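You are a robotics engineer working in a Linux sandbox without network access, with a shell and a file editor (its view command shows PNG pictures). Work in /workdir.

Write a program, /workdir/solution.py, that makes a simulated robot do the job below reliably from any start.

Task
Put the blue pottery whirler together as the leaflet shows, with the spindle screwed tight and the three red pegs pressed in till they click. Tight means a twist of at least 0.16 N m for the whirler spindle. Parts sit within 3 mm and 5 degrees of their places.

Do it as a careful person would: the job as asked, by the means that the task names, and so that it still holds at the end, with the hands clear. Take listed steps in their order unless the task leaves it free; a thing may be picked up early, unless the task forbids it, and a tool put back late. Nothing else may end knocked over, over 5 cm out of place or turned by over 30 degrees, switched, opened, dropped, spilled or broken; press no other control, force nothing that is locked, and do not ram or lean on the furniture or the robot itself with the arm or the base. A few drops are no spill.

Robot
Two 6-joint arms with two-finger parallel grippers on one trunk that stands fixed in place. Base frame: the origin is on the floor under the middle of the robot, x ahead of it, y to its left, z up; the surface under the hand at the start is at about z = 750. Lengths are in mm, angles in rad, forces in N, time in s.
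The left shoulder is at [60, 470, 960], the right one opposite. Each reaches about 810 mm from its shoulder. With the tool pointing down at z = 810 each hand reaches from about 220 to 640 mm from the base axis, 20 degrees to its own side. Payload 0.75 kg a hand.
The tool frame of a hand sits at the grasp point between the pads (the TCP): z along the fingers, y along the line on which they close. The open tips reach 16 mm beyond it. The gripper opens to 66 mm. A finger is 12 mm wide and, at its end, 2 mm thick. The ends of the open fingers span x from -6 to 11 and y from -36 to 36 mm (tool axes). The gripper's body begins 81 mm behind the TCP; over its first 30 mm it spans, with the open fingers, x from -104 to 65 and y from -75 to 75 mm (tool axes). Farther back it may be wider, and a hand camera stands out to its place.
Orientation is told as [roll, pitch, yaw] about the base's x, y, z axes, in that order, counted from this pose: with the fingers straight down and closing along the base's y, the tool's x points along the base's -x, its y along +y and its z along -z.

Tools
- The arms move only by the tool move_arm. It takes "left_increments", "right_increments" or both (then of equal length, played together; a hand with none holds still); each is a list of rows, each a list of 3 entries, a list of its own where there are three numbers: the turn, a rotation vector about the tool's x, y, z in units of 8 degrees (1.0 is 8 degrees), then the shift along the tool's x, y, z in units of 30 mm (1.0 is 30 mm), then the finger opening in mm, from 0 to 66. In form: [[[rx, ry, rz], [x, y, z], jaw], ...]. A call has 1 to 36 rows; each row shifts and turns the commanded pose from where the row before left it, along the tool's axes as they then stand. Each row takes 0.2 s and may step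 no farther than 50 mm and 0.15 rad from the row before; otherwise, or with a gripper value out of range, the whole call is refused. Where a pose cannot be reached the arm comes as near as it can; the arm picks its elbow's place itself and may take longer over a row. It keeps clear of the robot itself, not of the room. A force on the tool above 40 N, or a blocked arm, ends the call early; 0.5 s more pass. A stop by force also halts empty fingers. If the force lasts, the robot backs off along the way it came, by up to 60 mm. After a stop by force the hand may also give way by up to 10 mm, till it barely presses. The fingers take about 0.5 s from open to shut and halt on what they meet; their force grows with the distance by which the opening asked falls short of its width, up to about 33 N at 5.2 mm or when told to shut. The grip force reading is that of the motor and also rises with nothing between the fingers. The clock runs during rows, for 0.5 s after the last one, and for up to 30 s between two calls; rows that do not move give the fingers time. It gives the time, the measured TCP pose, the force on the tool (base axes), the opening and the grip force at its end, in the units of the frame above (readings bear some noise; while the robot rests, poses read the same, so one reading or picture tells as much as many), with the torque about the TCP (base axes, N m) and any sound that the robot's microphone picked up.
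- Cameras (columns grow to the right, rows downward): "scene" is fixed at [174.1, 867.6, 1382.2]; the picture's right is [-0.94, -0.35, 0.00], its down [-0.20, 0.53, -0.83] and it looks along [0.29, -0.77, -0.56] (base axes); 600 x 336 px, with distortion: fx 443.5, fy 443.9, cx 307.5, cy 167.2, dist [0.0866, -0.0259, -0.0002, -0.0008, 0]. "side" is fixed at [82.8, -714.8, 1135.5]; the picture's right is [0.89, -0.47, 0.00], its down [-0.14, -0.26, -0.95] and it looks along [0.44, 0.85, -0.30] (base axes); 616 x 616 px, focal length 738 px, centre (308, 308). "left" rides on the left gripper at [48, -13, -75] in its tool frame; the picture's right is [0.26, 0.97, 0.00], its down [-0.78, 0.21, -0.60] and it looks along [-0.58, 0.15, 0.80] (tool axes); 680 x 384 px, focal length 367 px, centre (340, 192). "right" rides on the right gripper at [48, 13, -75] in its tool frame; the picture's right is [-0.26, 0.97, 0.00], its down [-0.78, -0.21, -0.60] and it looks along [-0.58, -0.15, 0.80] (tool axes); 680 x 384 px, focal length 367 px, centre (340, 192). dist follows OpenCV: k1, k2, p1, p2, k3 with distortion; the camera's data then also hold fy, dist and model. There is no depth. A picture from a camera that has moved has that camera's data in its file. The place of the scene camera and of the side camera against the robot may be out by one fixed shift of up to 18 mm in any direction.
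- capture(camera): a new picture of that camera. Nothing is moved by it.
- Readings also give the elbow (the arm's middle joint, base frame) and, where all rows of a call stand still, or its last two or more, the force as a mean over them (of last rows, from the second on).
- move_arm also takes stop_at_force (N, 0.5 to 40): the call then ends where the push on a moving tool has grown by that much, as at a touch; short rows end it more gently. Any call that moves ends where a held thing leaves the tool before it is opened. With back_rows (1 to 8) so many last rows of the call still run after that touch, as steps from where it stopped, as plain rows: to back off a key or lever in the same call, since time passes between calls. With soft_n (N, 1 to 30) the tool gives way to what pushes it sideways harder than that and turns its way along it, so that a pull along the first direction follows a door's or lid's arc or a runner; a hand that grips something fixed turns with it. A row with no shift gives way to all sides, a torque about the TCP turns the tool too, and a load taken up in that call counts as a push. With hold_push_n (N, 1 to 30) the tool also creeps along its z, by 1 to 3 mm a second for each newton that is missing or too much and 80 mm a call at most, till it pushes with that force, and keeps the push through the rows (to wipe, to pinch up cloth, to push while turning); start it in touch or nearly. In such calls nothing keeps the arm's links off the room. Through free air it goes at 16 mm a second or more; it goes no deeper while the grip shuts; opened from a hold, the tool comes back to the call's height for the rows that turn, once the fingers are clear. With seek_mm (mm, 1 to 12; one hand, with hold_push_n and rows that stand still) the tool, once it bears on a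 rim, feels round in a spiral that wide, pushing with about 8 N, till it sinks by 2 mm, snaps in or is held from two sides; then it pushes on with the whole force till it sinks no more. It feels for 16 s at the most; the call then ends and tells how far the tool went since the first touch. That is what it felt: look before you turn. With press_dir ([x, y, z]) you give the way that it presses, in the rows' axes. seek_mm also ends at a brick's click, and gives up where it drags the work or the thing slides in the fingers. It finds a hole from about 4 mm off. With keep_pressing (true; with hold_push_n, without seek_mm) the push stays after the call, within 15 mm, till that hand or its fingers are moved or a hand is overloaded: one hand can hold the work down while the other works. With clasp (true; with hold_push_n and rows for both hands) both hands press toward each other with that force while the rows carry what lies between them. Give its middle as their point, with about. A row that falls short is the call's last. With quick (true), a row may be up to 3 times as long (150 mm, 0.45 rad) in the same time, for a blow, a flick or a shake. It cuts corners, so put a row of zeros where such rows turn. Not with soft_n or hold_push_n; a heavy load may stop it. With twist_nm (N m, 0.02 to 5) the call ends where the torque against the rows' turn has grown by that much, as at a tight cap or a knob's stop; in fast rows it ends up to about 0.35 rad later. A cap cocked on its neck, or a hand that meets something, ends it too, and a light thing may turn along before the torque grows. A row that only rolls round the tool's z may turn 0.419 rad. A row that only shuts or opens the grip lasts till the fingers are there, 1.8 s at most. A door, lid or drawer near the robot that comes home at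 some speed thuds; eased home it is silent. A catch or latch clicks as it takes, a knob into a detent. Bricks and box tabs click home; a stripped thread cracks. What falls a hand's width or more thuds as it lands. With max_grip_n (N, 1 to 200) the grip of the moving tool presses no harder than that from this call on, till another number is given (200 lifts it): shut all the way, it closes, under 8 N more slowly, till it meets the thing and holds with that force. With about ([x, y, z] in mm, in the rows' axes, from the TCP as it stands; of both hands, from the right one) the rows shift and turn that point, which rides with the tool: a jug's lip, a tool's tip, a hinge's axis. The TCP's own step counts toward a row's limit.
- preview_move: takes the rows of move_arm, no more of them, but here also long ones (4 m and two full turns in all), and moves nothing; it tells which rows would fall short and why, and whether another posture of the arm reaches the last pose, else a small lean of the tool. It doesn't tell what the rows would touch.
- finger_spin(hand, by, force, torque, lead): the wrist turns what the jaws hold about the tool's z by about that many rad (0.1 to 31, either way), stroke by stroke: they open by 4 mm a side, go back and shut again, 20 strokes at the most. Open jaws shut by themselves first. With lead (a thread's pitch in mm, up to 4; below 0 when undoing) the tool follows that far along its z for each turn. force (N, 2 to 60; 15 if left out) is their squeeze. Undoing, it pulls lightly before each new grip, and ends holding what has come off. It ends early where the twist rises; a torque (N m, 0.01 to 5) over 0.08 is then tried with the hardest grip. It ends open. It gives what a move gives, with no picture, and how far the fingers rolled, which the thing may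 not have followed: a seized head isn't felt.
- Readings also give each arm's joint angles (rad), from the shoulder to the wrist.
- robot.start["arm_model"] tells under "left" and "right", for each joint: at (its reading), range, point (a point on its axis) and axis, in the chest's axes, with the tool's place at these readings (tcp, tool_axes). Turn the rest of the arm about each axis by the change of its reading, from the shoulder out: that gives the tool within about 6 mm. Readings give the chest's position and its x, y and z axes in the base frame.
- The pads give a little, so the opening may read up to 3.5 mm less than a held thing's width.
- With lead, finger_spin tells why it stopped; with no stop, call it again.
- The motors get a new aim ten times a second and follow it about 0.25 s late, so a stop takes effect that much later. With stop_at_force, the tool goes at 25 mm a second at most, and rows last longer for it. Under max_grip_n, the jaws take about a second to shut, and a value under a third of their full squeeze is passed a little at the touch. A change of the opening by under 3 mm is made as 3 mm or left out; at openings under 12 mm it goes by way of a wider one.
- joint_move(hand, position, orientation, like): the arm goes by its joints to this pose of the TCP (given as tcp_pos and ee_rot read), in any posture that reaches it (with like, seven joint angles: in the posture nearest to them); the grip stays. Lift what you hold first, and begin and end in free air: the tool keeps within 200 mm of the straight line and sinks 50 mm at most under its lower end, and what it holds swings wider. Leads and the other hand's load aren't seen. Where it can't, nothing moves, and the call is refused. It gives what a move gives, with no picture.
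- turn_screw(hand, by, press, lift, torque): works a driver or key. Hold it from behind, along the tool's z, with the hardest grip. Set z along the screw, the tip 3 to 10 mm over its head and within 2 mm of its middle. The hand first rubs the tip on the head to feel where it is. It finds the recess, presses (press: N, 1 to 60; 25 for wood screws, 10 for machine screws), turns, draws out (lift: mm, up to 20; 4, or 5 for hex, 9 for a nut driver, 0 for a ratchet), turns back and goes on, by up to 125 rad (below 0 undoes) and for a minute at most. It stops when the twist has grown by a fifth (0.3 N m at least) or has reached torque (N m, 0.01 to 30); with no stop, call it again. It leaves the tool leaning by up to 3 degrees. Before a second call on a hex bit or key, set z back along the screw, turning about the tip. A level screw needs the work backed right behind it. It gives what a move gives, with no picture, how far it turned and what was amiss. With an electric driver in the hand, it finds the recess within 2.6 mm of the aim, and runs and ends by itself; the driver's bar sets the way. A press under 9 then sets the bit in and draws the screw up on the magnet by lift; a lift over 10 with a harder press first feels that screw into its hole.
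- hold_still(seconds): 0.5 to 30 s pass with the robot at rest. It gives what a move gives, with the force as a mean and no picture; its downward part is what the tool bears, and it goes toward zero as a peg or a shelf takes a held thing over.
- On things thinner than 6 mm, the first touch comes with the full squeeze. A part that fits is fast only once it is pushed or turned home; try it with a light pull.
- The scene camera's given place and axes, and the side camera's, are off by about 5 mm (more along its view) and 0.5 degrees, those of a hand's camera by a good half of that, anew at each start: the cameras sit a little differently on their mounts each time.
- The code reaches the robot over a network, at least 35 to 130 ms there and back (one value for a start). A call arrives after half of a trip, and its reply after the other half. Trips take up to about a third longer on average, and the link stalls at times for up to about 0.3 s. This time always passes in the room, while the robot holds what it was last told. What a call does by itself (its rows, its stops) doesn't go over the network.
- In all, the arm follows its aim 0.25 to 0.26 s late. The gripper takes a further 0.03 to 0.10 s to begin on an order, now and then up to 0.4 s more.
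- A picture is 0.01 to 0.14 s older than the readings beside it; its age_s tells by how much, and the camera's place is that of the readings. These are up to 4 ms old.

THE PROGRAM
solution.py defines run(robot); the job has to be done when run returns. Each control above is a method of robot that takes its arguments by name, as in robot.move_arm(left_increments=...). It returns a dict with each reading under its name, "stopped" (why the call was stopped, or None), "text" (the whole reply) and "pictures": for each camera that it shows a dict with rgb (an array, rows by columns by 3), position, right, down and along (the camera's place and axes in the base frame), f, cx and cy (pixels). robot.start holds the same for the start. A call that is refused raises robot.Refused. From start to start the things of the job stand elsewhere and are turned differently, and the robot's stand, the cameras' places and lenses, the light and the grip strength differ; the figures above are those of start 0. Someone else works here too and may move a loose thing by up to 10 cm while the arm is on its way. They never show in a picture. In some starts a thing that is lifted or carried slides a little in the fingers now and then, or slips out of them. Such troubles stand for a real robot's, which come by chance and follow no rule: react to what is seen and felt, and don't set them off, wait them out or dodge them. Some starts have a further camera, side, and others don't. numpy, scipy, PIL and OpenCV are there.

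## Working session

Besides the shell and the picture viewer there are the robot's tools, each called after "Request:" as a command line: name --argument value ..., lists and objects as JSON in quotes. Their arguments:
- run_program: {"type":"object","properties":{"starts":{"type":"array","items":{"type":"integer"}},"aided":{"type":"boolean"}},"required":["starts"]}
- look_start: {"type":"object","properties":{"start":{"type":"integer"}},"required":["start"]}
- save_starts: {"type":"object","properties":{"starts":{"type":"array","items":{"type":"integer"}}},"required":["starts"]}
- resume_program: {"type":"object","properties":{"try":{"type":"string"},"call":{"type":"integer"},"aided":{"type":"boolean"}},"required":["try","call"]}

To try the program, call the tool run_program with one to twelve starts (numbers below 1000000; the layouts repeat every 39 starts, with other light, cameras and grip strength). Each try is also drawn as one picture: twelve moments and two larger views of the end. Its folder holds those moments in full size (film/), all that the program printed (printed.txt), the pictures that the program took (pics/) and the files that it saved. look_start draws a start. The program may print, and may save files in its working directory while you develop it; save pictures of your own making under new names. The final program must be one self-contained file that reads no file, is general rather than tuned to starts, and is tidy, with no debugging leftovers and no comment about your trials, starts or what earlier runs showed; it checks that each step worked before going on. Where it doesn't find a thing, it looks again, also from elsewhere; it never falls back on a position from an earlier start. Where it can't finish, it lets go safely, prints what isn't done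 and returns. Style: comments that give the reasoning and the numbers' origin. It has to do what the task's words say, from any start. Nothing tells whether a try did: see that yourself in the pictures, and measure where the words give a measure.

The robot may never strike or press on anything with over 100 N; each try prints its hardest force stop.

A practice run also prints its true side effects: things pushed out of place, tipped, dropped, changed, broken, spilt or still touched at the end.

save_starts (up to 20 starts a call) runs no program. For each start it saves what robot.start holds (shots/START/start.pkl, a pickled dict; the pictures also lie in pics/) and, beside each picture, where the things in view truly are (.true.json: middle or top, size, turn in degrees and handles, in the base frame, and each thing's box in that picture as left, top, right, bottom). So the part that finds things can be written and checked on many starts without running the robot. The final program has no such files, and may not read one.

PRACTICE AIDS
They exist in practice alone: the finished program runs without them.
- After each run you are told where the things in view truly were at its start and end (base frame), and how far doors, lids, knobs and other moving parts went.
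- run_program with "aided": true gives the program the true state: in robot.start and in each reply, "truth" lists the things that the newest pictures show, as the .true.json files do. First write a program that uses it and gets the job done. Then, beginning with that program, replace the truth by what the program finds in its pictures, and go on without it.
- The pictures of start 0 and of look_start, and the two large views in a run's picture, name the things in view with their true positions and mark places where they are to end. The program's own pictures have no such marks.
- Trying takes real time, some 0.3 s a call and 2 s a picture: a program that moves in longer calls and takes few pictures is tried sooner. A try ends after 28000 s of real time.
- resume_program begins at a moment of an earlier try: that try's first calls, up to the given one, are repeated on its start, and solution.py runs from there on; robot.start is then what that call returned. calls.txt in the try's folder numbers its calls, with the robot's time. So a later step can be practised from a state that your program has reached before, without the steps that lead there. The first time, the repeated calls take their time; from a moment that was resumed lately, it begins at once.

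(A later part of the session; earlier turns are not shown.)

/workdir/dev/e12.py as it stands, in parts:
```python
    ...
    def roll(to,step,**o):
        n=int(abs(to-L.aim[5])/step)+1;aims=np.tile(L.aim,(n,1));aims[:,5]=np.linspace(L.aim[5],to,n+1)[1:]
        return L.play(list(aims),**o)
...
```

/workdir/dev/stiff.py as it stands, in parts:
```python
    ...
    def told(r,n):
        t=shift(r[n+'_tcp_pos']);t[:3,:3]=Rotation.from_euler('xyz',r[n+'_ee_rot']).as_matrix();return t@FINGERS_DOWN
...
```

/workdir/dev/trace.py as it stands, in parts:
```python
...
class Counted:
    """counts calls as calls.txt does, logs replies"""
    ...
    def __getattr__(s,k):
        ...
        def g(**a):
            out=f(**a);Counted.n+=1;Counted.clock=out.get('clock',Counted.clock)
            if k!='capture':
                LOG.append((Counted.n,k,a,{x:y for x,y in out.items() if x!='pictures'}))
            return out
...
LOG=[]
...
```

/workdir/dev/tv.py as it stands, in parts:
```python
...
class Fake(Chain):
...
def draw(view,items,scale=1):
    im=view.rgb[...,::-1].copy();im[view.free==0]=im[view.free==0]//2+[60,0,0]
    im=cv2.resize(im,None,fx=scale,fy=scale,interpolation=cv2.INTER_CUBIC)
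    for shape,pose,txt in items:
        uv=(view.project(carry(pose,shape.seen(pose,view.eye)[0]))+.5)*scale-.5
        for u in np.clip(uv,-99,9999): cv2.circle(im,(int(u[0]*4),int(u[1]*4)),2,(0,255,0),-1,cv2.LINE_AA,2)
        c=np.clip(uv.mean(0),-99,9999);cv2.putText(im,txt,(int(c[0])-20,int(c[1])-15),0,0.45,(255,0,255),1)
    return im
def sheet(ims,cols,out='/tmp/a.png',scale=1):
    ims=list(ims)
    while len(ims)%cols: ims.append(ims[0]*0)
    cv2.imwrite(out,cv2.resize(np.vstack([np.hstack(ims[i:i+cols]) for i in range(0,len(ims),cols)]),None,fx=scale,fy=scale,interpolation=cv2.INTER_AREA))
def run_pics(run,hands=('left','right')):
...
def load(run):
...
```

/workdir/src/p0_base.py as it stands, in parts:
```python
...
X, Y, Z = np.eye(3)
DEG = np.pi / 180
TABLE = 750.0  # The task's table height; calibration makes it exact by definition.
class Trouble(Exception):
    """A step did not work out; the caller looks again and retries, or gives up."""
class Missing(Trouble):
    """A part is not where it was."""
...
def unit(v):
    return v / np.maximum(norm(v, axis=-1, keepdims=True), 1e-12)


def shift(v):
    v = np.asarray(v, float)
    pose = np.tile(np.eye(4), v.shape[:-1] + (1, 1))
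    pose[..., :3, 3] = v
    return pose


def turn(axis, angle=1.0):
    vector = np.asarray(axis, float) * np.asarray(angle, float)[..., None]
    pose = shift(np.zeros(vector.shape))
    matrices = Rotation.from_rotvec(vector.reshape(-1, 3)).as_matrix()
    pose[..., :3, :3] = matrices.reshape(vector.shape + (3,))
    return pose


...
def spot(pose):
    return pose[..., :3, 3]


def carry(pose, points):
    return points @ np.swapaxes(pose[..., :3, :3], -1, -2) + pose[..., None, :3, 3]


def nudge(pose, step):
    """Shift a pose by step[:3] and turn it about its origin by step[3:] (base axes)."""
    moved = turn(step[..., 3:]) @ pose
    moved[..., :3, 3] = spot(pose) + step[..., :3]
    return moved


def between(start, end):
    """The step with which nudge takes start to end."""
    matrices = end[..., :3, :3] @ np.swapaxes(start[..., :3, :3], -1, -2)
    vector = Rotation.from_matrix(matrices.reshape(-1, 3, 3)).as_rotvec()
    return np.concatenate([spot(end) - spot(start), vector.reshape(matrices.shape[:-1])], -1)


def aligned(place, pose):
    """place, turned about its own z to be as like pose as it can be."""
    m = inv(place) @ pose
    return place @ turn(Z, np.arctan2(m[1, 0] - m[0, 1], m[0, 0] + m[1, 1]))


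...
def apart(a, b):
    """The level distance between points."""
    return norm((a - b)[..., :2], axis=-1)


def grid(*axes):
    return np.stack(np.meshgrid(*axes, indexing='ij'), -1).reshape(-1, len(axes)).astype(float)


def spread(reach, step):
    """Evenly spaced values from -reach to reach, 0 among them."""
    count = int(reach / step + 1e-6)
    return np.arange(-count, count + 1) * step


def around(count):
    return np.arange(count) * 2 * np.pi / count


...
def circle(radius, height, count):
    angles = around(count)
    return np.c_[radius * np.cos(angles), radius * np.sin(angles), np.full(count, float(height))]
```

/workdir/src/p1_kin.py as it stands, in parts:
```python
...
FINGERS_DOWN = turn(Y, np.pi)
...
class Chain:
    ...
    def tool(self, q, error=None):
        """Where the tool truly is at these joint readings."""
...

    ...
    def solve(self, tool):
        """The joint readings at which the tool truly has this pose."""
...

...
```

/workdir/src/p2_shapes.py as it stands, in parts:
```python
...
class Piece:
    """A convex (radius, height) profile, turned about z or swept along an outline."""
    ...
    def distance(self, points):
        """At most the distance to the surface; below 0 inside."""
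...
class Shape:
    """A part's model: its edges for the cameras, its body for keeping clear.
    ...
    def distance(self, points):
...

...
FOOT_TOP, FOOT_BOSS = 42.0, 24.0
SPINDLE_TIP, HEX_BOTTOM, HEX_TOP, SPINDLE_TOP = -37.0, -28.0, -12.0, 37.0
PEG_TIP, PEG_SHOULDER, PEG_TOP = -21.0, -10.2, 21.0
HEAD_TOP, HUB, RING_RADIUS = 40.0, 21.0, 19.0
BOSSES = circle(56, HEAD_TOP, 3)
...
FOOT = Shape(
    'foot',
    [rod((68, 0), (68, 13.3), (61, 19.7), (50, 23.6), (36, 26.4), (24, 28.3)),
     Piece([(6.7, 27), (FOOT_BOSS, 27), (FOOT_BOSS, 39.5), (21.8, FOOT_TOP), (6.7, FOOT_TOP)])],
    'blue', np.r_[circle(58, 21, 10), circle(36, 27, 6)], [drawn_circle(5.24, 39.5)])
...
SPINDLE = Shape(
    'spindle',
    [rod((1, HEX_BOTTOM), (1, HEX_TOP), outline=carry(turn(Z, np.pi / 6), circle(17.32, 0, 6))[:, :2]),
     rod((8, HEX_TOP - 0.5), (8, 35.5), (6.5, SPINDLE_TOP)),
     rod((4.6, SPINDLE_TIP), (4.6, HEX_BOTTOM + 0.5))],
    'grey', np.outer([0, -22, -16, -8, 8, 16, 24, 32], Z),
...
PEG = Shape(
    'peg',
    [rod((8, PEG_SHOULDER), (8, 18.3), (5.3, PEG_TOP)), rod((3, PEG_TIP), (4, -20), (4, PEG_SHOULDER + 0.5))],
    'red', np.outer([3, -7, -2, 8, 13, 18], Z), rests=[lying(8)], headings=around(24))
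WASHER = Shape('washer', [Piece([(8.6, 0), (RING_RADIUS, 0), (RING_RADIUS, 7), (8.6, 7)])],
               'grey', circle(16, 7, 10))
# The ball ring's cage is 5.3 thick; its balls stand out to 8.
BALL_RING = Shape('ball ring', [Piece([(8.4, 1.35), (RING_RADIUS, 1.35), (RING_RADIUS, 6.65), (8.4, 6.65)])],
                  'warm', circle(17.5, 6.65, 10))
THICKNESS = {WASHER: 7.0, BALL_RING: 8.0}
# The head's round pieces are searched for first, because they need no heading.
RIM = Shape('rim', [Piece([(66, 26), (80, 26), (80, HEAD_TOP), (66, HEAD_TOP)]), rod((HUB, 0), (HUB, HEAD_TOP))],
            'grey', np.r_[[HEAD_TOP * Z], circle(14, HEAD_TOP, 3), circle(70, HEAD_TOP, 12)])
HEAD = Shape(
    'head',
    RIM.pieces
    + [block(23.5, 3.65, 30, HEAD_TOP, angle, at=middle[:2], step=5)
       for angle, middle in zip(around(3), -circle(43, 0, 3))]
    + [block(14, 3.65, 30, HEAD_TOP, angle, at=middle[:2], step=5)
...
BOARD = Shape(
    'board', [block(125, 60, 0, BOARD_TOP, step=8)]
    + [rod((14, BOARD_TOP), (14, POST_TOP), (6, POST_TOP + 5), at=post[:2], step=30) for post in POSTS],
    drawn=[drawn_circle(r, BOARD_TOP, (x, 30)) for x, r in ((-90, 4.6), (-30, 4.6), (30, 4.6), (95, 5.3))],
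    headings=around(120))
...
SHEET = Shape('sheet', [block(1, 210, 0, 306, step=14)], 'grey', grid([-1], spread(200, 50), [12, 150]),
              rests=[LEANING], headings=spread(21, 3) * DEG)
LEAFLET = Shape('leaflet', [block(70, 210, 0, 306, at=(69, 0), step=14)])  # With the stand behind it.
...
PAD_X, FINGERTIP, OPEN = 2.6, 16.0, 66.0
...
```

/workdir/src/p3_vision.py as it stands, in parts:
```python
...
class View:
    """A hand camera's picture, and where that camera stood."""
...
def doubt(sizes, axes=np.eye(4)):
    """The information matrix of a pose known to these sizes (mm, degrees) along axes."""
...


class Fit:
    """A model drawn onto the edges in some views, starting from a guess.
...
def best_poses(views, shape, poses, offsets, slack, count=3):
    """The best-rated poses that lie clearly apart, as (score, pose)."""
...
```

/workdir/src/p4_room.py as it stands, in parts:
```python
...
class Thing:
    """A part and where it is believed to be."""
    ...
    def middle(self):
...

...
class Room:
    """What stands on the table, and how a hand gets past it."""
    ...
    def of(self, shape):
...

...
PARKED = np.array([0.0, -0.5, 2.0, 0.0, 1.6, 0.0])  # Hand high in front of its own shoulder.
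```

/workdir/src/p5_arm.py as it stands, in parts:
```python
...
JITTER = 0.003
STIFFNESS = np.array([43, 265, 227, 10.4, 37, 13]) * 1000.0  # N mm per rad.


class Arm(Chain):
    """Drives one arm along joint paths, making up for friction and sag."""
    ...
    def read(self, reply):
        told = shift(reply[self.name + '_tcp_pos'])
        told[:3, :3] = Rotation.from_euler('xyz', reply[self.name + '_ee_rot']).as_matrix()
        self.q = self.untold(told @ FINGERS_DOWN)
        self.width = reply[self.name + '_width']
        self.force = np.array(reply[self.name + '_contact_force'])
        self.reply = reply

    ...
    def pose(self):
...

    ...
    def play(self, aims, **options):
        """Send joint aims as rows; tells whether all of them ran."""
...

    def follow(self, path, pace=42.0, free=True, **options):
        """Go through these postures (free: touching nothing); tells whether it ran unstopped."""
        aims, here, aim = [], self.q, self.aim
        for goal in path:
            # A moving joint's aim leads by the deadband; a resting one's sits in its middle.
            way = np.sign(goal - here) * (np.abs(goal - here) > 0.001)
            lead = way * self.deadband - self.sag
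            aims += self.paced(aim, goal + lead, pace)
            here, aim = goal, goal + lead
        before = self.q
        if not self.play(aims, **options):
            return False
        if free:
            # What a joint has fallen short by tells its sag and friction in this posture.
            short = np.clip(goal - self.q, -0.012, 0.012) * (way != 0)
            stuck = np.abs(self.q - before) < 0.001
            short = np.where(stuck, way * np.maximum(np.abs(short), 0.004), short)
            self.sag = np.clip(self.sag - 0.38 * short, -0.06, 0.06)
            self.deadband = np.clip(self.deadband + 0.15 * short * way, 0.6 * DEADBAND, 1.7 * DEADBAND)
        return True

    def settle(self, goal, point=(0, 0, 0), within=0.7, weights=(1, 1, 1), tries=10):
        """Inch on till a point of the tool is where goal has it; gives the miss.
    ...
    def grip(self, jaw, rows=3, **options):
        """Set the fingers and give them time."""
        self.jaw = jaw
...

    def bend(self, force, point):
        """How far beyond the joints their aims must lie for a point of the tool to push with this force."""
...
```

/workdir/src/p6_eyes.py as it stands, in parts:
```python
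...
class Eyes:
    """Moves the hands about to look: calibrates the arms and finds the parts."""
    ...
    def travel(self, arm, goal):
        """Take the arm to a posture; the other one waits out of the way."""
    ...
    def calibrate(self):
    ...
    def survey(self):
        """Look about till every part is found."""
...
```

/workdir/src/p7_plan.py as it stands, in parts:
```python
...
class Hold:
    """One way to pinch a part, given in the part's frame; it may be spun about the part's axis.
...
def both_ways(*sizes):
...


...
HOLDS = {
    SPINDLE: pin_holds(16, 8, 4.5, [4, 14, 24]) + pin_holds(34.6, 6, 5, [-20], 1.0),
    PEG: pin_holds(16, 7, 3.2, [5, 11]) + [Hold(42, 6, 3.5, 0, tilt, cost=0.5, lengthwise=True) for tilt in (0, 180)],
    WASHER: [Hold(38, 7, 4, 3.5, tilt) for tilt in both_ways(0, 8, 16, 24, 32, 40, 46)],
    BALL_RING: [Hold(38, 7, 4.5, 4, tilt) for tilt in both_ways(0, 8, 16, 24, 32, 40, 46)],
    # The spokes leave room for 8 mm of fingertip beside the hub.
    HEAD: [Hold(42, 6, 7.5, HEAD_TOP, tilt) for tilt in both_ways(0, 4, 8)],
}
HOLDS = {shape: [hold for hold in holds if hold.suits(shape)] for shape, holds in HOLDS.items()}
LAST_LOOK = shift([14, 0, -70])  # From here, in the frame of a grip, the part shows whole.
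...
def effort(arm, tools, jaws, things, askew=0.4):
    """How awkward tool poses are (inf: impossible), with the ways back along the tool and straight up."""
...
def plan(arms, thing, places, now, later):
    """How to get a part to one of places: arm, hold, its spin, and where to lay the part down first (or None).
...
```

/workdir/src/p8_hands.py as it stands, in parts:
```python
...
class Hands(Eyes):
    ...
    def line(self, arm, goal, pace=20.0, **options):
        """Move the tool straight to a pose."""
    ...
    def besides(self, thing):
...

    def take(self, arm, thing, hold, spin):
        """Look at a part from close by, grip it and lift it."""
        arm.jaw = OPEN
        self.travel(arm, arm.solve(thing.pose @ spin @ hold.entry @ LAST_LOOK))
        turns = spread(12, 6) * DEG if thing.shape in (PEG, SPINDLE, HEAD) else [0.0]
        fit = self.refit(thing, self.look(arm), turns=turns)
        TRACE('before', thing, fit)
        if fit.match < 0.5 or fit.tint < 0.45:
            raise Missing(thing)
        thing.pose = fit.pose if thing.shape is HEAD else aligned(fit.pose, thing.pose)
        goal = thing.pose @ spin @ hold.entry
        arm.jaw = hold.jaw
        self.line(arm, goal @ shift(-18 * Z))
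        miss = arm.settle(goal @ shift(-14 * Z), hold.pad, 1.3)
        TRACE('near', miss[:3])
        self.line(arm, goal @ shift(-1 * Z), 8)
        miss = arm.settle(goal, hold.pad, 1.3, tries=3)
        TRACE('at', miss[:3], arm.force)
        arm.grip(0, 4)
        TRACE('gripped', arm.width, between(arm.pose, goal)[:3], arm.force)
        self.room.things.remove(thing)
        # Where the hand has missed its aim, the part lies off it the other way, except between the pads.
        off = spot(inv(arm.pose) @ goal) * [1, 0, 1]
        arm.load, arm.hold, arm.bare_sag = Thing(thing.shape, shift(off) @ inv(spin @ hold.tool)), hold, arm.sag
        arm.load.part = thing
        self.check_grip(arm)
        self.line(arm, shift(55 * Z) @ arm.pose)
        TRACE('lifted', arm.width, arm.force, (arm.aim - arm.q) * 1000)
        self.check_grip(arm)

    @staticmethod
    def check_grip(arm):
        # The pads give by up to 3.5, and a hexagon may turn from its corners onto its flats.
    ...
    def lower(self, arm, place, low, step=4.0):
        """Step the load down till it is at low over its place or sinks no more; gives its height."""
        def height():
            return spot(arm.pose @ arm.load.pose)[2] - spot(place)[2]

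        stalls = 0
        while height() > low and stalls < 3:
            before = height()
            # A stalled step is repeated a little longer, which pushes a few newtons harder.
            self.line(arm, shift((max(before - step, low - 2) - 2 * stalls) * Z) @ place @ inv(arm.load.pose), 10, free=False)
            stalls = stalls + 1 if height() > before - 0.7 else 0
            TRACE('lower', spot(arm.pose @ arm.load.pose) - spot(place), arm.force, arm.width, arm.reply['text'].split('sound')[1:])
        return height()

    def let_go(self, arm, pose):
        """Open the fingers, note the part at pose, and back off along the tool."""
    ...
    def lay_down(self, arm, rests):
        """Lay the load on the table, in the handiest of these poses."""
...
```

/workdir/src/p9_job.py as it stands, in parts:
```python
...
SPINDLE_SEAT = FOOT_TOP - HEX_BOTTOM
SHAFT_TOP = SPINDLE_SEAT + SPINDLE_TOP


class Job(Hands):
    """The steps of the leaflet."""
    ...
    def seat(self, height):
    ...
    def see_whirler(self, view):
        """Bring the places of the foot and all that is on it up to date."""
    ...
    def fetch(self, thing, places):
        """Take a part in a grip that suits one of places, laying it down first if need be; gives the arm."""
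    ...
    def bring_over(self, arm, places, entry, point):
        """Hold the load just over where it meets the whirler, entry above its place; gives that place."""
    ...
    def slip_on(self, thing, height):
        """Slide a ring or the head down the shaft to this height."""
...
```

View /tmp/a.png

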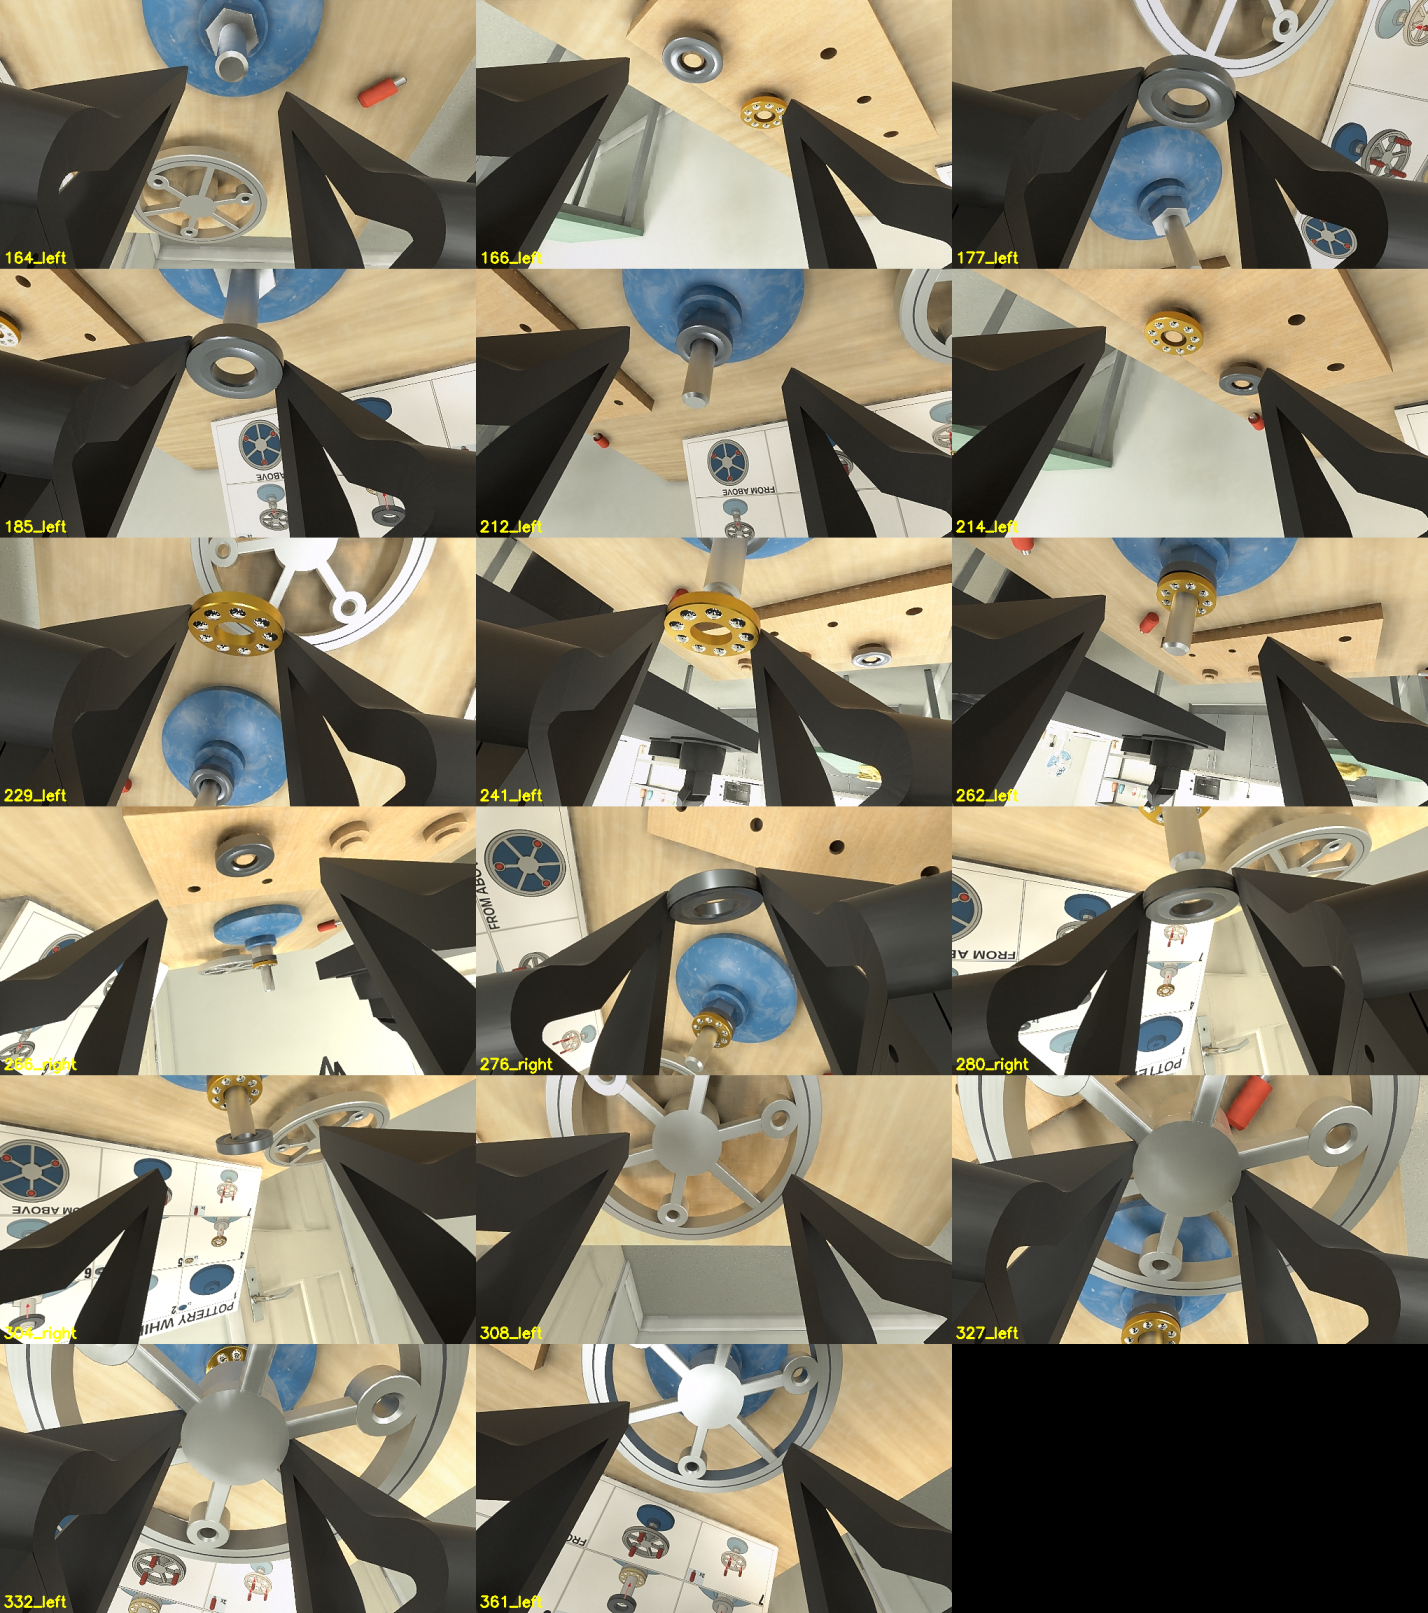

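```bash
cd /workdir; P=runs/018_start0/pics; python3 dev/sheet.py /tmp/a.png 3 3 $P/177_left.png@250,65,430,200 $P/185_left.png@250,65,430,200 $P/229_left.png@250,55,430,190 $P/276_right.png@250,70,430,205 $P/280_right.png@250,70,430,205 $P/241_left.png@250,55,430,190 2>&1 | tail -3; cat dev/sheet.py | head -12
```

```text
import sys, cv2, numpy as np, os
# usage: sheet.py out cols scale [rot] files...
out,cols,scale=sys.argv[1],int(sys.argv[2]),float(sys.argv[3])
fs=sys.argv[4:]
rot=False
if fs[0]=='rot': rot=True; fs=fs[1:]
ims=[]
for f in fs:
    crop=None
    if '@' in f:
        f,c=f.split('@'); crop=[int(x) for x in c.split(',')]
    im=cv2.imread(f)
```

View /tmp/a.png

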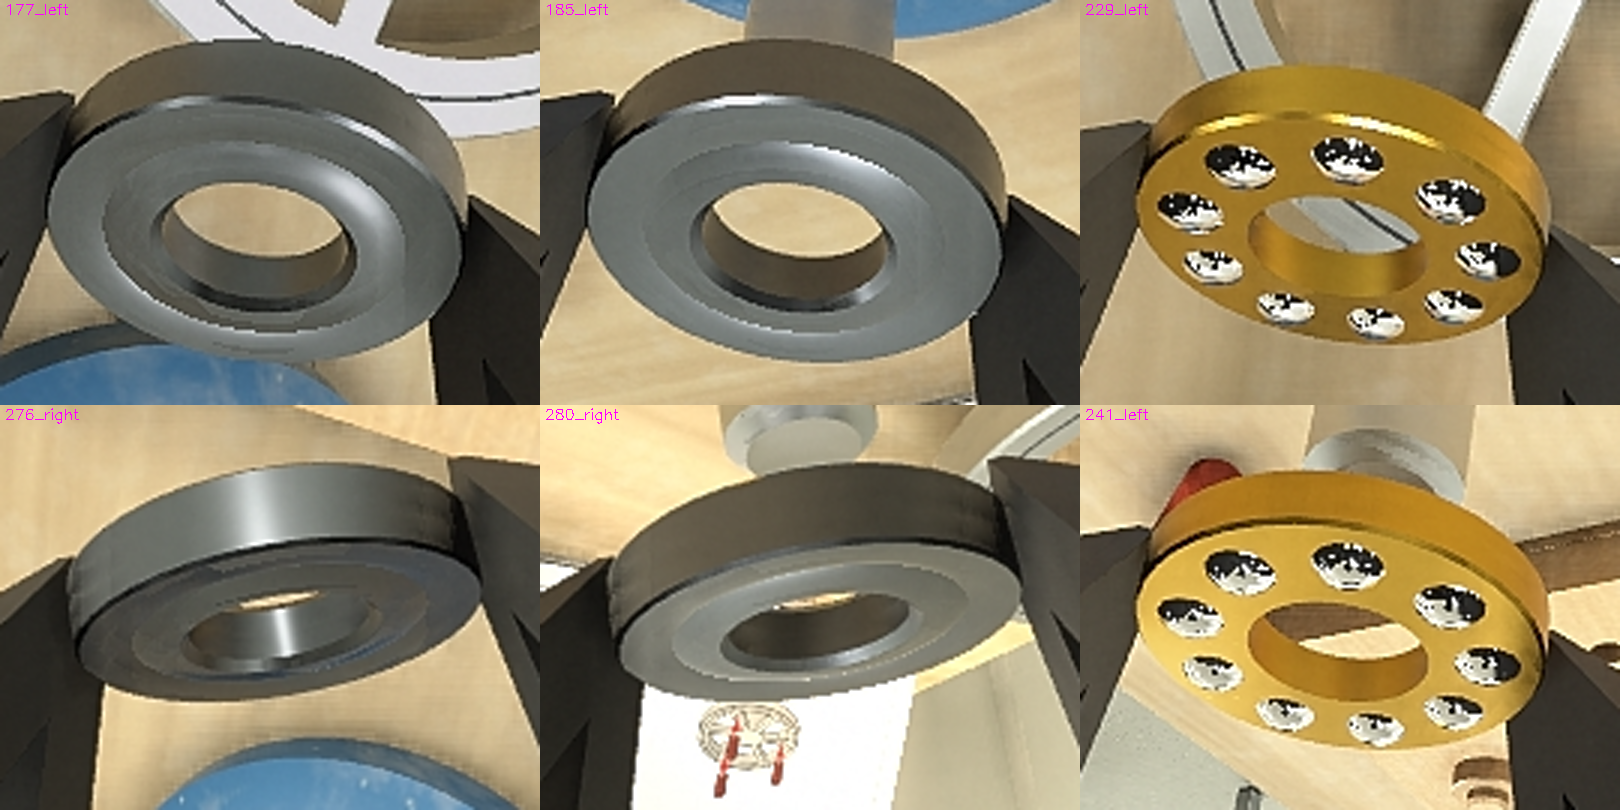

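```bash
cd /workdir; cat >> dev/trace.py <<'E'
_look=Eyes.look
def _traced_look(s,arm):
    v=_look(s,arm);os.makedirs('looks',exist_ok=True);cv2.imwrite(f'looks/{Counted.n}.png',v.rgb[...,::-1])
    pickle.dump(dict(arm=arm.name,q=v.q,width=v.width,err=arm.error,wood=arm.wood,focal=v.focal,centre=v.centre,load=v.load and (v.load.shape.name,v.load.pose),pad=getattr(arm,'hold',None) and arm.hold.pad,things=[(t.shape.name,t.pose) for t in s.room.things]),open(f'looks/{Counted.n}.pkl','wb'))
    return v
Eyes.look=_traced_look
E
cat >> dev/tv.py <<'E'
SHAPES={s.name:s for s in (FOOT,SPINDLE,PEG,WASHER,BALL_RING,HEAD,BOARD,LEAFLET,RIM,SHEET)}
def look(run,n):
    d=pickle.load(open(f'/workdir/runs/{run}/looks/{n}.pkl','rb'));a=Fake(d['arm']);a.error=d['err'];a.wood=d['wood'];a.width=d['width']
    a.load=d['load'] and Thing(SHAPES[d['load'][0]],d['load'][1]);a.hold=type('H',(),dict(pad=d['pad']))
    c=a.told(d['q'])@a.mount
    v=View(dict(right=c[:3,0],down=c[:3,1],along=c[:3,2],position=c[:3,3],rgb=cv2.imread(f'/workdir/runs/{run}/looks/{n}.png')[...,::-1].copy(),f=d['focal'],cx=d['centre'][0]+.5,cy=d['centre'][1]+.5),a)
    v.things=[Thing(SHAPES[n],p) for n,p in d['things']];return v
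def state(path):
    class U(pickle.Unpickler):
        def persistent_load(s,p): return SHAPES[p[1]] if p[0]=='shape' else None if p[0]=='robot' else globals()[p[1]]
    return U(open(path,'rb')).load()
TRACE=lambda *a:0
E
cat > /tmp/w.py <<'E'
exec(open('/workdir/dev/tv.py').read())
e=state('runs/018_start0/state_318.pkl');A={a.name:a for a in e.arms}
P={int(p['file'].split('/')[-1][:3]):(h,p) for h,p in run_pics('018_start0')}
def V(n,w):
    h,p=P[n];A[h].width=w;A[h].load=None;return View(p,A[h])
items=[(177,37,24,[5.4,0,14.6]),(185,37,24,[5.4,0,14.6]),(276,35.6,40,[4.4,0,13.9]),(280,35.6,40,[4.4,0,13.9])]
views=[V(n,w) for n,w,_,_ in items]
def ring(c1,r,c2,t=7,R=19): return Shape('w',[Piece([(r,c2),(r+c2,0),(R-c1,0),(R,c1),(R,t-c1),(R-c1,t),(r+c2,t),(r,t-c2)])],'grey',circle(16,7,10))
def test(sh,show=False):
    out=[];ims=[]
    for v,(n,w,t,p) in zip(views,items):
        g=v.tool@shift(p)@turn(Y,np.pi+t*DEG)
        poses=v.tool@shift([2.6,0,12])@turn(Y,spread(8,4)*DEG)@shift([-2.6,0,-12])@inv(v.tool)@g
        g=best_poses([v],sh,poses,grid(spread(4,1),[0],spread(2,2))@v.tool[:3,:3].T,.8,1)[0][1]
        f=Fit(sh,g,[v],doubt([3,.5,3,1,6,1],v.tool),1.5);f=Fit(sh,f.pose,[v],doubt([3,.5,3,1,6,1],v.tool),1)
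        l=inv(v.tool)@f.pose;out.append([f.match,*spot(l),np.arcsin(-l[0,2])/DEG]);ims.append(draw(v,[(sh,f.pose,'')],3)[190:620,750:1290])
    if show: sheet(ims,2)
    return np.array(out)
for c1 in (.4,.7,1):
  for r in (8.2,8.5,8.8):
    for c2 in (.6,1.):
        o=test(ring(c1,r,c2));print(c1,r,c2,o[:,0].mean().round(2),o[:,3],o[:,4])
E
OMP_NUM_THREADS=1 python3 /tmp/w.py
```

```text
0.4 8.2 0.6 0.71 [16.19 16.57 17.34 16.71] [19.86 19.81 38.79 39.28]
0.4 8.2 1.0 0.88 [15.14 15.27 16.14 15.98] [22.11 22.05 39.48 39.6 ]
0.4 8.5 0.6 0.88 [15.27 15.61 16.42 16.24] [21.52 21.49 39.31 39.46]
0.4 8.5 1.0 0.91 [14.52 14.51 15.41 15.36] [23.26 23.23 39.93 40.03]
0.4 8.8 0.6 0.88 [14.83 14.8  15.66 15.54] [22.86 22.87 39.79 39.9 ]
0.4 8.8 1.0 0.83 [13.38 13.61 14.98 14.88] [24.42 24.3  40.21 40.38]
0.7 8.2 0.6 0.76 [15.17 15.43 16.27 15.73] [20.04 20.11 38.79 39.26]
0.7 8.2 1.0 0.9 [14.28 14.33 14.95 14.77] [22.13 22.08 39.53 39.66]
0.7 8.5 0.6 0.88 [14.53 14.55 15.21 15.08] [21.63 21.67 39.39 39.49]
0.7 8.5 1.0 0.91 [13.62 13.67 14.23 14.25] [23.3  23.25 39.99 40.07]
0.7 8.8 0.6 0.87 [13.78 13.86 14.52 14.4 ] [22.97 22.94 39.83 39.94]
0.7 8.8 1.0 0.81 [12.39 12.48 14.06 13.72] [24.64 24.53 40.19 40.43]
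1 8.2 0.6 0.8 [14.24 14.34 14.98 14.42] [20.26 20.41 38.91 39.36]
1 8.2 1.0 0.9 [13.23 13.34 13.76 13.62] [22.25 22.17 39.6  39.68]
1 8.5 0.6 0.89 [13.64 13.67 14.02 13.92] [21.77 21.71 39.44 39.52]
1 8.5 1.0 0.9 [12.52 12.53 13.21 13.05] [23.46 23.46 39.98 40.14]
1 8.8 0.6 0.87 [12.44 12.53 13.52 13.19] [23.18 23.17 39.83 40.  ]
1 8.8 1.0 0.75 [11.23 11.25 12.79 12.49] [24.88 24.84 40.24 40.48]
```

```bash
cd /workdir; cat >> /tmp/w.py <<'E'
print()
items=[(229,37,32,[6.73,0,15.7]),(241,37,32,[6.73,0,15.7])]
views=[V(n,w) for n,w,_,_ in items]
for c1 in (.3,.6):
  for r in (8.3,8.5,8.7):
    for b in (1,1.35):
        sh=Shape('w',[Piece([(r,b),(19-c1,b),(19,b+c1),(19,8-b-c1),(19-c1,8-b),(r,8-b)])],'warm',circle(17.5,6.65,10))
        o=test(sh);print(c1,r,b,o[:,0].mean().round(2),o[:,1],o[:,3],o[:,4])
E
sed -i 's/^for c1 in (.4,.7,1):/for c1 in ():/' /tmp/w.py; OMP_NUM_THREADS=1 python3 /tmp/w.py; python3 - <<'E'
import pickle
L=pickle.load(open('/workdir/runs/018_start0/log.pkl','rb'))
ks=set()
for n,k,a,r in L: ks|=set(r)
print(ks)
for n,k,a,r in L:
    t=[l for l in r['text'].split('\n') if not l.startswith(('left','right','chest','clock'))]
    if t: print(n,t)
E
```

```text
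0.3 8.3 1 0.68 [6.21 6.27] [17.64 17.52] [32.15 32.3 ]
0.3 8.3 1.35 0.82 [6.31 6.4 ] [17.18 16.94] [30.84 30.89]
0.3 8.5 1 0.76 [5.87 5.81] [18.42 18.68] [31.61 31.09]
0.3 8.5 1.35 0.92 [6.27 6.27] [17.3  17.27] [30.92 31.02]
0.3 8.7 1 0.81 [5.3 5.2] [19.63 19.82] [30.8  30.92]
0.3 8.7 1.35 0.89 [5.99 6.04] [17.86 17.79] [30.62 30.77]
0.6 8.3 1 0.72 [6.45 6.38] [17.21 17.36] [31.64 31.53]
0.6 8.3 1.35 0.88 [6.67 6.79] [16.48 16.21] [30.57 30.8 ]
0.6 8.5 1 0.81 [6.02 6.04] [18.22 18.23] [30.72 30.85]
0.6 8.5 1.35 0.93 [6.52 6.39] [16.79 17.04] [30.48 30.37]
0.6 8.7 1 0.8 [5.72 5.83] [18.75 18.59] [30.68 31.06]
0.6 8.7 1.35 0.78 [6.34 6.03] [17.21 17.83] [30.22 29.91]
{'left_tcp_pos', "right joints allow a turn about the tool's z of", 'right_joint angles', 'right_torque', 'chest axes', 'left_mean force', 'clock', "left joints allow a turn about the tool's z of", 'left_torque', 'left_gripper_force', 'left_contact_force', 'right_elbow', 'left_ee_rot', 'right_ee_rot', 'text', 'right_tcp_pos', 'right_contact_force', 'left_joint angles', 'right_gripper_force', 'right_width', 'stopped', 'right_mean force', 'left_elbow', 'chest position', 'left_width'}
```

```bash
cd /workdir; python3 - <<'E'
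p='/workdir/src/p2_shapes.py';s=open(p).read()
a=s.index("WASHER = Shape(");b=s.index("THICKNESS =")
s=s[:a]+'''WASHER = Shape(
    'washer', [Piece([(8.5, 1), (9.5, 0), (18.4, 0), (19, 0.6), (19, 6.4), (18.4, 7), (9.5, 7), (8.5, 6)])],
    'grey', circle(16, 7, 10))
# The ball ring's cage is 5.3 thick; its balls stand out to 8.
BALL_RING = Shape(
    'ball ring', [Piece([(8.5, 1.35), (18.4, 1.35), (19, 1.95), (19, 6.05), (18.4, 6.65), (8.5, 6.65)])],
    'warm', circle(17.5, 6.65, 10))
'''+s[b:]
s=s.replace("HEAD_TOP, HUB, RING_RADIUS = 40.0, 21.0, 19.0","HEAD_TOP, HUB = 40.0, 21.0")
open(p,'w').write(s)

p='/workdir/src/p5_arm.py';s=open(p).read()
s=s.replace('''    def follow(self, path, pace=42.0, free=True, **options):
        """Go through these postures (free: touching nothing); tells whether it ran unstopped."""''','''    def follow(self, path, pace=42.0, free=True, bend=0.0, **options):
        """Go through these postures (free: touching nothing); tells whether it ran unstopped."""''')
s=s.replace("lead = way * self.deadband - self.sag","lead = way * self.deadband - self.sag + bend")
s+='''    def roll(self, goal, step, **options):
        """Turn the wrist's last joint alone to this aim; tells whether it ran unstopped."""
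        aims = np.tile(self.aim, (int(abs(goal - self.aim[5]) / step) + 1, 1))
        aims[:, 5] = np.linspace(self.aim[5], goal, len(aims) + 1)[1:]
        return self.play(aims, **options)


'''
s=s.replace("STIFFNESS\n\n\n    def roll","STIFFNESS\n\n    def roll")
s=s.replace("        self.force = np.array(reply[self.name + '_contact_force'])\n","        self.force, self.twist = np.array(reply[self.name + '_contact_force']), reply[self.name + '_torque'][2]\n")
open(p,'w').write(s)

p='/workdir/src/p7_plan.py';s=open(p).read()
s=s.replace("""    HEAD: [Hold(42, 6, 7.5, HEAD_TOP, tilt) for tilt in both_ways(0, 4, 8)],
""","""    HEAD: [Hold(42, 6, 7.5, HEAD_TOP, tilt) for tilt in both_ways(0, 4, 8)],
    FOOT: [Hold(48, 8, 4, 37, tilt) for tilt in both_ways(0, 10, 20, 30, 40, 50)],
""")
open(p,'w').write(s)

p='/workdir/src/p8_hands.py';s=open(p).read()
s=s.replace('''    def take(self, arm, thing, hold, spin):
        """Look at a part from close by, grip it and lift it."""''','''    def grasp(self, arm, thing, hold, spin):
        """Look at a part from close by and grip it."""''')
s=s.replace('''        self.check_grip(arm)
        self.line(arm, shift(55 * Z) @ arm.pose)
        TRACE('lifted', arm.width, arm.force, (arm.aim - arm.q) * 1000)
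''','''        self.check_grip(arm)

    def take(self, arm, thing, hold, spin):
        self.grasp(arm, thing, hold, spin)
        self.line(arm, shift(55 * Z) @ arm.pose)
        TRACE('lifted', arm.width, arm.force, arm.sag * 1000)
''')
s=s.replace(", arm.reply['text'].split('sound')[1:])",", arm)")
open(p,'w').write(s)

p='/workdir/dev/trace.py';s=open(p).read()
s=s.replace("""                LOG.append(""","""                extra=[l for l in out['text'].split('\\n') if not l.startswith(('left','right','chest','clock'))]
                if extra: TRACE('TEXT',extra,[x for x in out if not x.startswith(('left','right','chest','clock','text','stopped','pictures'))])
                LOG.append(""")
open(p,'w').write(s)

p='/workdir/src/p9_job.py';s=open(p).read()
s+='''
    def mount_place(self):
        """Where the foot must stand for the left hand to work on it from straight above."""
        here, shoulder = spot(self.foot.pose), spot(self.left.shoulder)
        # With its wrist 400 over the table, the arm reaches 556 from the shoulder.
        if apart(here, shoulder) < 556:
            return here
        places = here + grid(spread(200, 8), spread(200, 8), [0])
        places = places[(np.abs(apart(places, shoulder) - 525) < 15) & (places[:, 0] > self.room.of(LEAFLET)[0].pose[0, 3] - 330)]
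        ways = np.linspace(here, places, 12)[2:]
        # Small parts can be taken out of the way; the others must be passed by.
        large = Room([thing for thing in self.room.things if thing.shape in (BOARD, HEAD)])
        small = Room(self.room.of(PEG) + self.room.of(SPINDLE) + self.room.of(LEAFLET))
        tight = [np.maximum(need - room.distance(ways + height * Z, table=False), 0).max(0)
                 for room, height, need in ((large, 12, 85), (large, 33, 85), (small, 8, 85))]
        return places[(apart(places, here) + 20 * tight[0] + 20 * tight[1] + 0.5 * tight[2]).argmin()]

    def make_room(self, place):
        """Move the small parts that would be in the foot's way, or out of reach once the head is on."""
        head = Thing(HEAD, shift(place + HEAD_SEAT * Z))
        feet = [Thing(FOOT, pose) for pose in shift(np.linspace(spot(self.foot.pose), place, 4)[1:])]
        for thing in self.room.of(SPINDLE) + self.room.of(PEG):
            for _ in range(3):
                now = self.besides(thing)
                later = [other for other in now if other is not self.foot] + feet
                if thing.shape is PEG:
                    later = [other for other in later if other.shape in (FOOT, PEG, BOARD, LEAFLET)] + [head]
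                    places = shift(carry(head.pose, BOSSES) - PEG_SHOULDER * Z)
                else:
                    places = shift(place + SPINDLE_START * Z)[None]
                arm, hold, spin, rest = plan(self.arms, thing, places, now, later)
                if rest is None:
                    break
                self.take(arm, thing, hold, spin)
                self.lay_down(arm, rest[None])

    def drag_foot(self, place):
        """The foot is too heavy to lift, but it slides when pulled by its boss with about 20 N."""
        arm, holds = self.left, HOLDS[FOOT]
        poses = shift(np.linspace(spot(self.foot.pose), place, 3))
        tools = poses[:, None, None] @ turn(Z, around(72)) @ np.array([hold.tool for hold in holds])[:, None]
        costs = effort(arm, tools, holds[0].jaw, self.besides(self.foot), 0.01).sum(0)
        how, spin = np.unravel_index(costs.argmin(), costs.shape)
        TRACE('drag', place, costs.min(), holds[how])
        if np.isinf(costs.min()):
            raise Trouble('no way to pull the foot within reach')
        self.grasp(arm, self.foot, holds[how], turn(Z, around(72)[spin]))
        goal = shift(place - spot(self.foot.pose)) @ arm.pose
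        for _ in range(30):
            way = between(arm.pose, goal)
            if norm(way[:2]) < 8:
                break
            pull = arm.bend(15 * unit(way[:3] * [1, 1, 0]), arm.hold.pad)
            self.line(arm, nudge(goal, -way * [1, 1, 0, 0, 0, 0] * max(1 - 20 / norm(way[:2]), 0)), 6, free=False, bend=pull)
            TRACE('pull', between(arm.pose, goal)[:3], arm.force, arm.width)
            self.check_grip(arm)
        self.line(arm, arm.pose, 6, free=False)
        self.let_go(arm, shift(np.r_[spot(arm.pose @ arm.load.pose)[:2], TABLE]))
        self.see_whirler(self.look(arm))

    def stand_spindle(self, spindle):
        """Set the spindle's thread into the foot's hole, where it stands by itself."""
        def places():
            return self.seat(SPINDLE_START)[None]

        arm = self.fetch(spindle, places())
        place = self.bring_over(arm, places, FOOT_TOP - SPINDLE_TIP - SPINDLE_START, SPINDLE_TIP * Z)
        left = self.lower(arm, place, -1)
        TRACE('left', left)
        self.let_go(arm, place)
        self.stack.append(spindle)

    def see_spindle(self, spindle, view):
        """Fit the spindle's height and the turn of its hexagon; gives how far it is from home."""
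        poses = self.seat(SPINDLE_SEAT) @ turn(Z, around(60)[:10])
        guess = best_poses([view], SPINDLE, poses, grid(spread(2, 1), spread(2, 1), np.arange(-1, 9.5)), 1, 1)[0][1]
        fit = Fit(SPINDLE, guess, [view], doubt([0.5, 0.5, 3, 2, 2, 10]), 1.5)
        TRACE('spindle', fit)
        if fit.match < 0.5:
            raise Missing(spindle)
        spindle.pose = aligned(shift(spot(fit.pose)), fit.pose)
        return spot(fit.pose)[2] - spot(self.seat(SPINDLE_SEAT))[2]

    def over_spindle(self, spindle, tips, spins, roll):
        """The left hand's pose on the spindle's axis with its fingertips at this height on it, nearest to a roll."""
        tools = spindle.pose @ shift((tips + FINGERTIP) * Z) @ turn(Z, spins) @ FINGERS_DOWN
        return tools[np.abs(self.left.solve(tools)[:, 5] - roll).argmin()]

    def screw_in(self, spindle):
        """Run the spindle down by its shaft, in strokes of the wrist."""
        arm = self.left
        arm.jaw = OPEN
        self.travel(arm, arm.solve(self.over_spindle(spindle, HEX_TOP + 6, around(72), 2.7) @ LAST_LOOK))
        view = self.look(arm)
        self.see_whirler(view)
        self.see_spindle(spindle, view)
        arm.jaw = 34
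        self.line(arm, self.over_spindle(spindle, HEX_TOP + 18, around(72), 2.7))
        # The thread has 7 to go at 1.5 a turn, and a stroke is 5.4 rad: six strokes, if none slips.
        for _ in range(12):
            miss = arm.settle(self.over_spindle(spindle, HEX_TOP + 7, around(720), 2.7), within=1.0)
            arm.grip(0)
            width = arm.width
            home = not arm.roll(-2.7, 0.2, twist_nm=0.12)
            TRACE('stroke', miss[:3], width, arm.twist, arm.force, home)
            arm.grip(30, 2)
            arm.roll(2.7, 0.4)
            left = self.see_spindle(spindle, self.look(arm))
            if left < (1.5 if home else 0.4):
                return
        raise Trouble('the spindle does not run down')

    def tighten(self, spindle):
        """The pads slip on the round shaft, so the last twist is given on the hexagon."""
        arm = self.left
        goal = self.over_spindle(spindle, HEX_BOTTOM + 4, around(6) + 30 * DEG, 2.2)
        arm.jaw = 48
        self.line(arm, shift(20 * Z) @ goal)
        arm.settle(goal, within=1.2)
        arm.grip(0, 4)
        TRACE('hex', arm.width)
        arm.roll(-2.0, 0.06, twist_nm=0.15)
        # The reading holds about 0.1 N m of the wrist's own friction. At about 0.6 the foot would turn along.
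        for _ in range(40):
            arm.roll(arm.aim[5] - 0.02, 0.03)
            TRACE('tighten', arm.q[5], (arm.aim[5] - arm.q[5]) * 1000, arm.twist)
            if arm.twist > 0.5:
                break
        arm.roll(arm.q[5], 0.05)
        arm.grip(48)
        self.line(arm, shift(30 * Z) @ arm.pose)
        arm.jaw = OPEN
        self.line(arm, shift(50 * Z) @ arm.pose)
        view = self.look(arm)
        self.see_whirler(view)
        TRACE('home', self.see_spindle(spindle, view))

    def free_bosses(self):
        places = self.head.pose @ shift(BOSSES - PEG_SHOULDER * Z)
        return places[[all(apart(spot(place), part.middle) > 20 for part in self.stack if part.shape is PEG) for place in places]]

    def press_in(self, peg):
        arm = self.fetch(peg, self.free_bosses())
        place = self.bring_over(arm, self.free_bosses, PEG_SHOULDER - PEG_TIP, PEG_TIP * Z)
        self.lower(arm, place, 0.5)
        tip = carry(arm.load.pose, PEG_TIP * Z[None])[0]
        for force in range(4, 34, 4):
            held = arm.pose @ arm.load.pose
            self.line(arm, shift(-2 * Z) @ arm.pose, 3, free=False, bend=arm.bend(-force * Z, tip))
            TRACE('press', force, spot(arm.pose @ arm.load.pose) - spot(place), (arm.pose @ arm.load.pose)[:2, 2] / DEG, arm.force, arm.width)
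            if 'click' in arm.reply['text']:
                break
        self.line(arm, arm.pose, 3, free=False)
        self.let_go(arm, place)
        self.stack.append(peg)
        view = self.look(arm)
        self.see_whirler(view)
        TRACE('check', peg, Fit(PEG, peg.pose, [view], doubt([1, 1, 4, 3, 3, 10]), 3))

    def assemble(self):
        self.calibrate()
        self.survey()
        for t in self.room.things: TRACE('thing', t)
        TRACE('step', self)
        room = self.room
        place = self.mount_place()
        self.make_room(place)
        if apart(place, self.foot.middle) > 1:
            self.drag_foot(place)
        (spindle,), (ring,), (head,), washers = room.of(SPINDLE), room.of(BALL_RING), room.of(HEAD), room.of(WASHER)
        self.stand_spindle(spindle)
        self.screw_in(spindle)
        self.tighten(spindle)
        height = SPINDLE_SEAT + HEX_TOP
        for part in (washers[0], ring, washers[1], head):
            self.slip_on(part, height)
            height += THICKNESS.get(part.shape, 0)
        TRACE('step', self)
        for peg in sorted(room.of(PEG), key=lambda peg: peg.middle[1]):
            self.press_in(peg)
        self.travel(self.left, PARKED)
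'''
s=s.replace("SHAFT_TOP = SPINDLE_SEAT + SPINDLE_TOP\n","SPINDLE_START = SPINDLE_SEAT + 7  # Where the thread begins to take.\nSHAFT_TOP = SPINDLE_SEAT + SPINDLE_TOP\nHEAD_SEAT = SPINDLE_SEAT + HEX_TOP + 2 * THICKNESS[WASHER] + THICKNESS[BALL_RING]\n")
open(p,'w').write(s)
E
cat > dev/e14.py <<'E'
def run(robot):
    import traceback
    e=Job(Counted(robot))
    try: e.assemble()
    except Exception as x: print('FAILED',x,[l.strip() for l in traceback.format_exc().split('\n') if ', in ' in l][-4:])
    TRACE('step',e)
E
cat > dev/tr.sh <<'E'
#!/bin/bash
# tr.sh RUN [pattern]: compact trace
sed 's/\[ */[/g; s/  */ /g; s/ \]/]/g; s/-0\.\([] ]\)/0\1/g; s/\.\([] ]\)/\1/g; s/ t[0-9]* c[0-9]*//; s/z\[0 0 1\]//g' /workdir/runs/$1*/trace.txt | grep -E "${2:-.}" | cut -c1-${3:-170}
E
chmod +x dev/tr.sh; ./build.sh dev/e14.py
```

```text
(no output)
```

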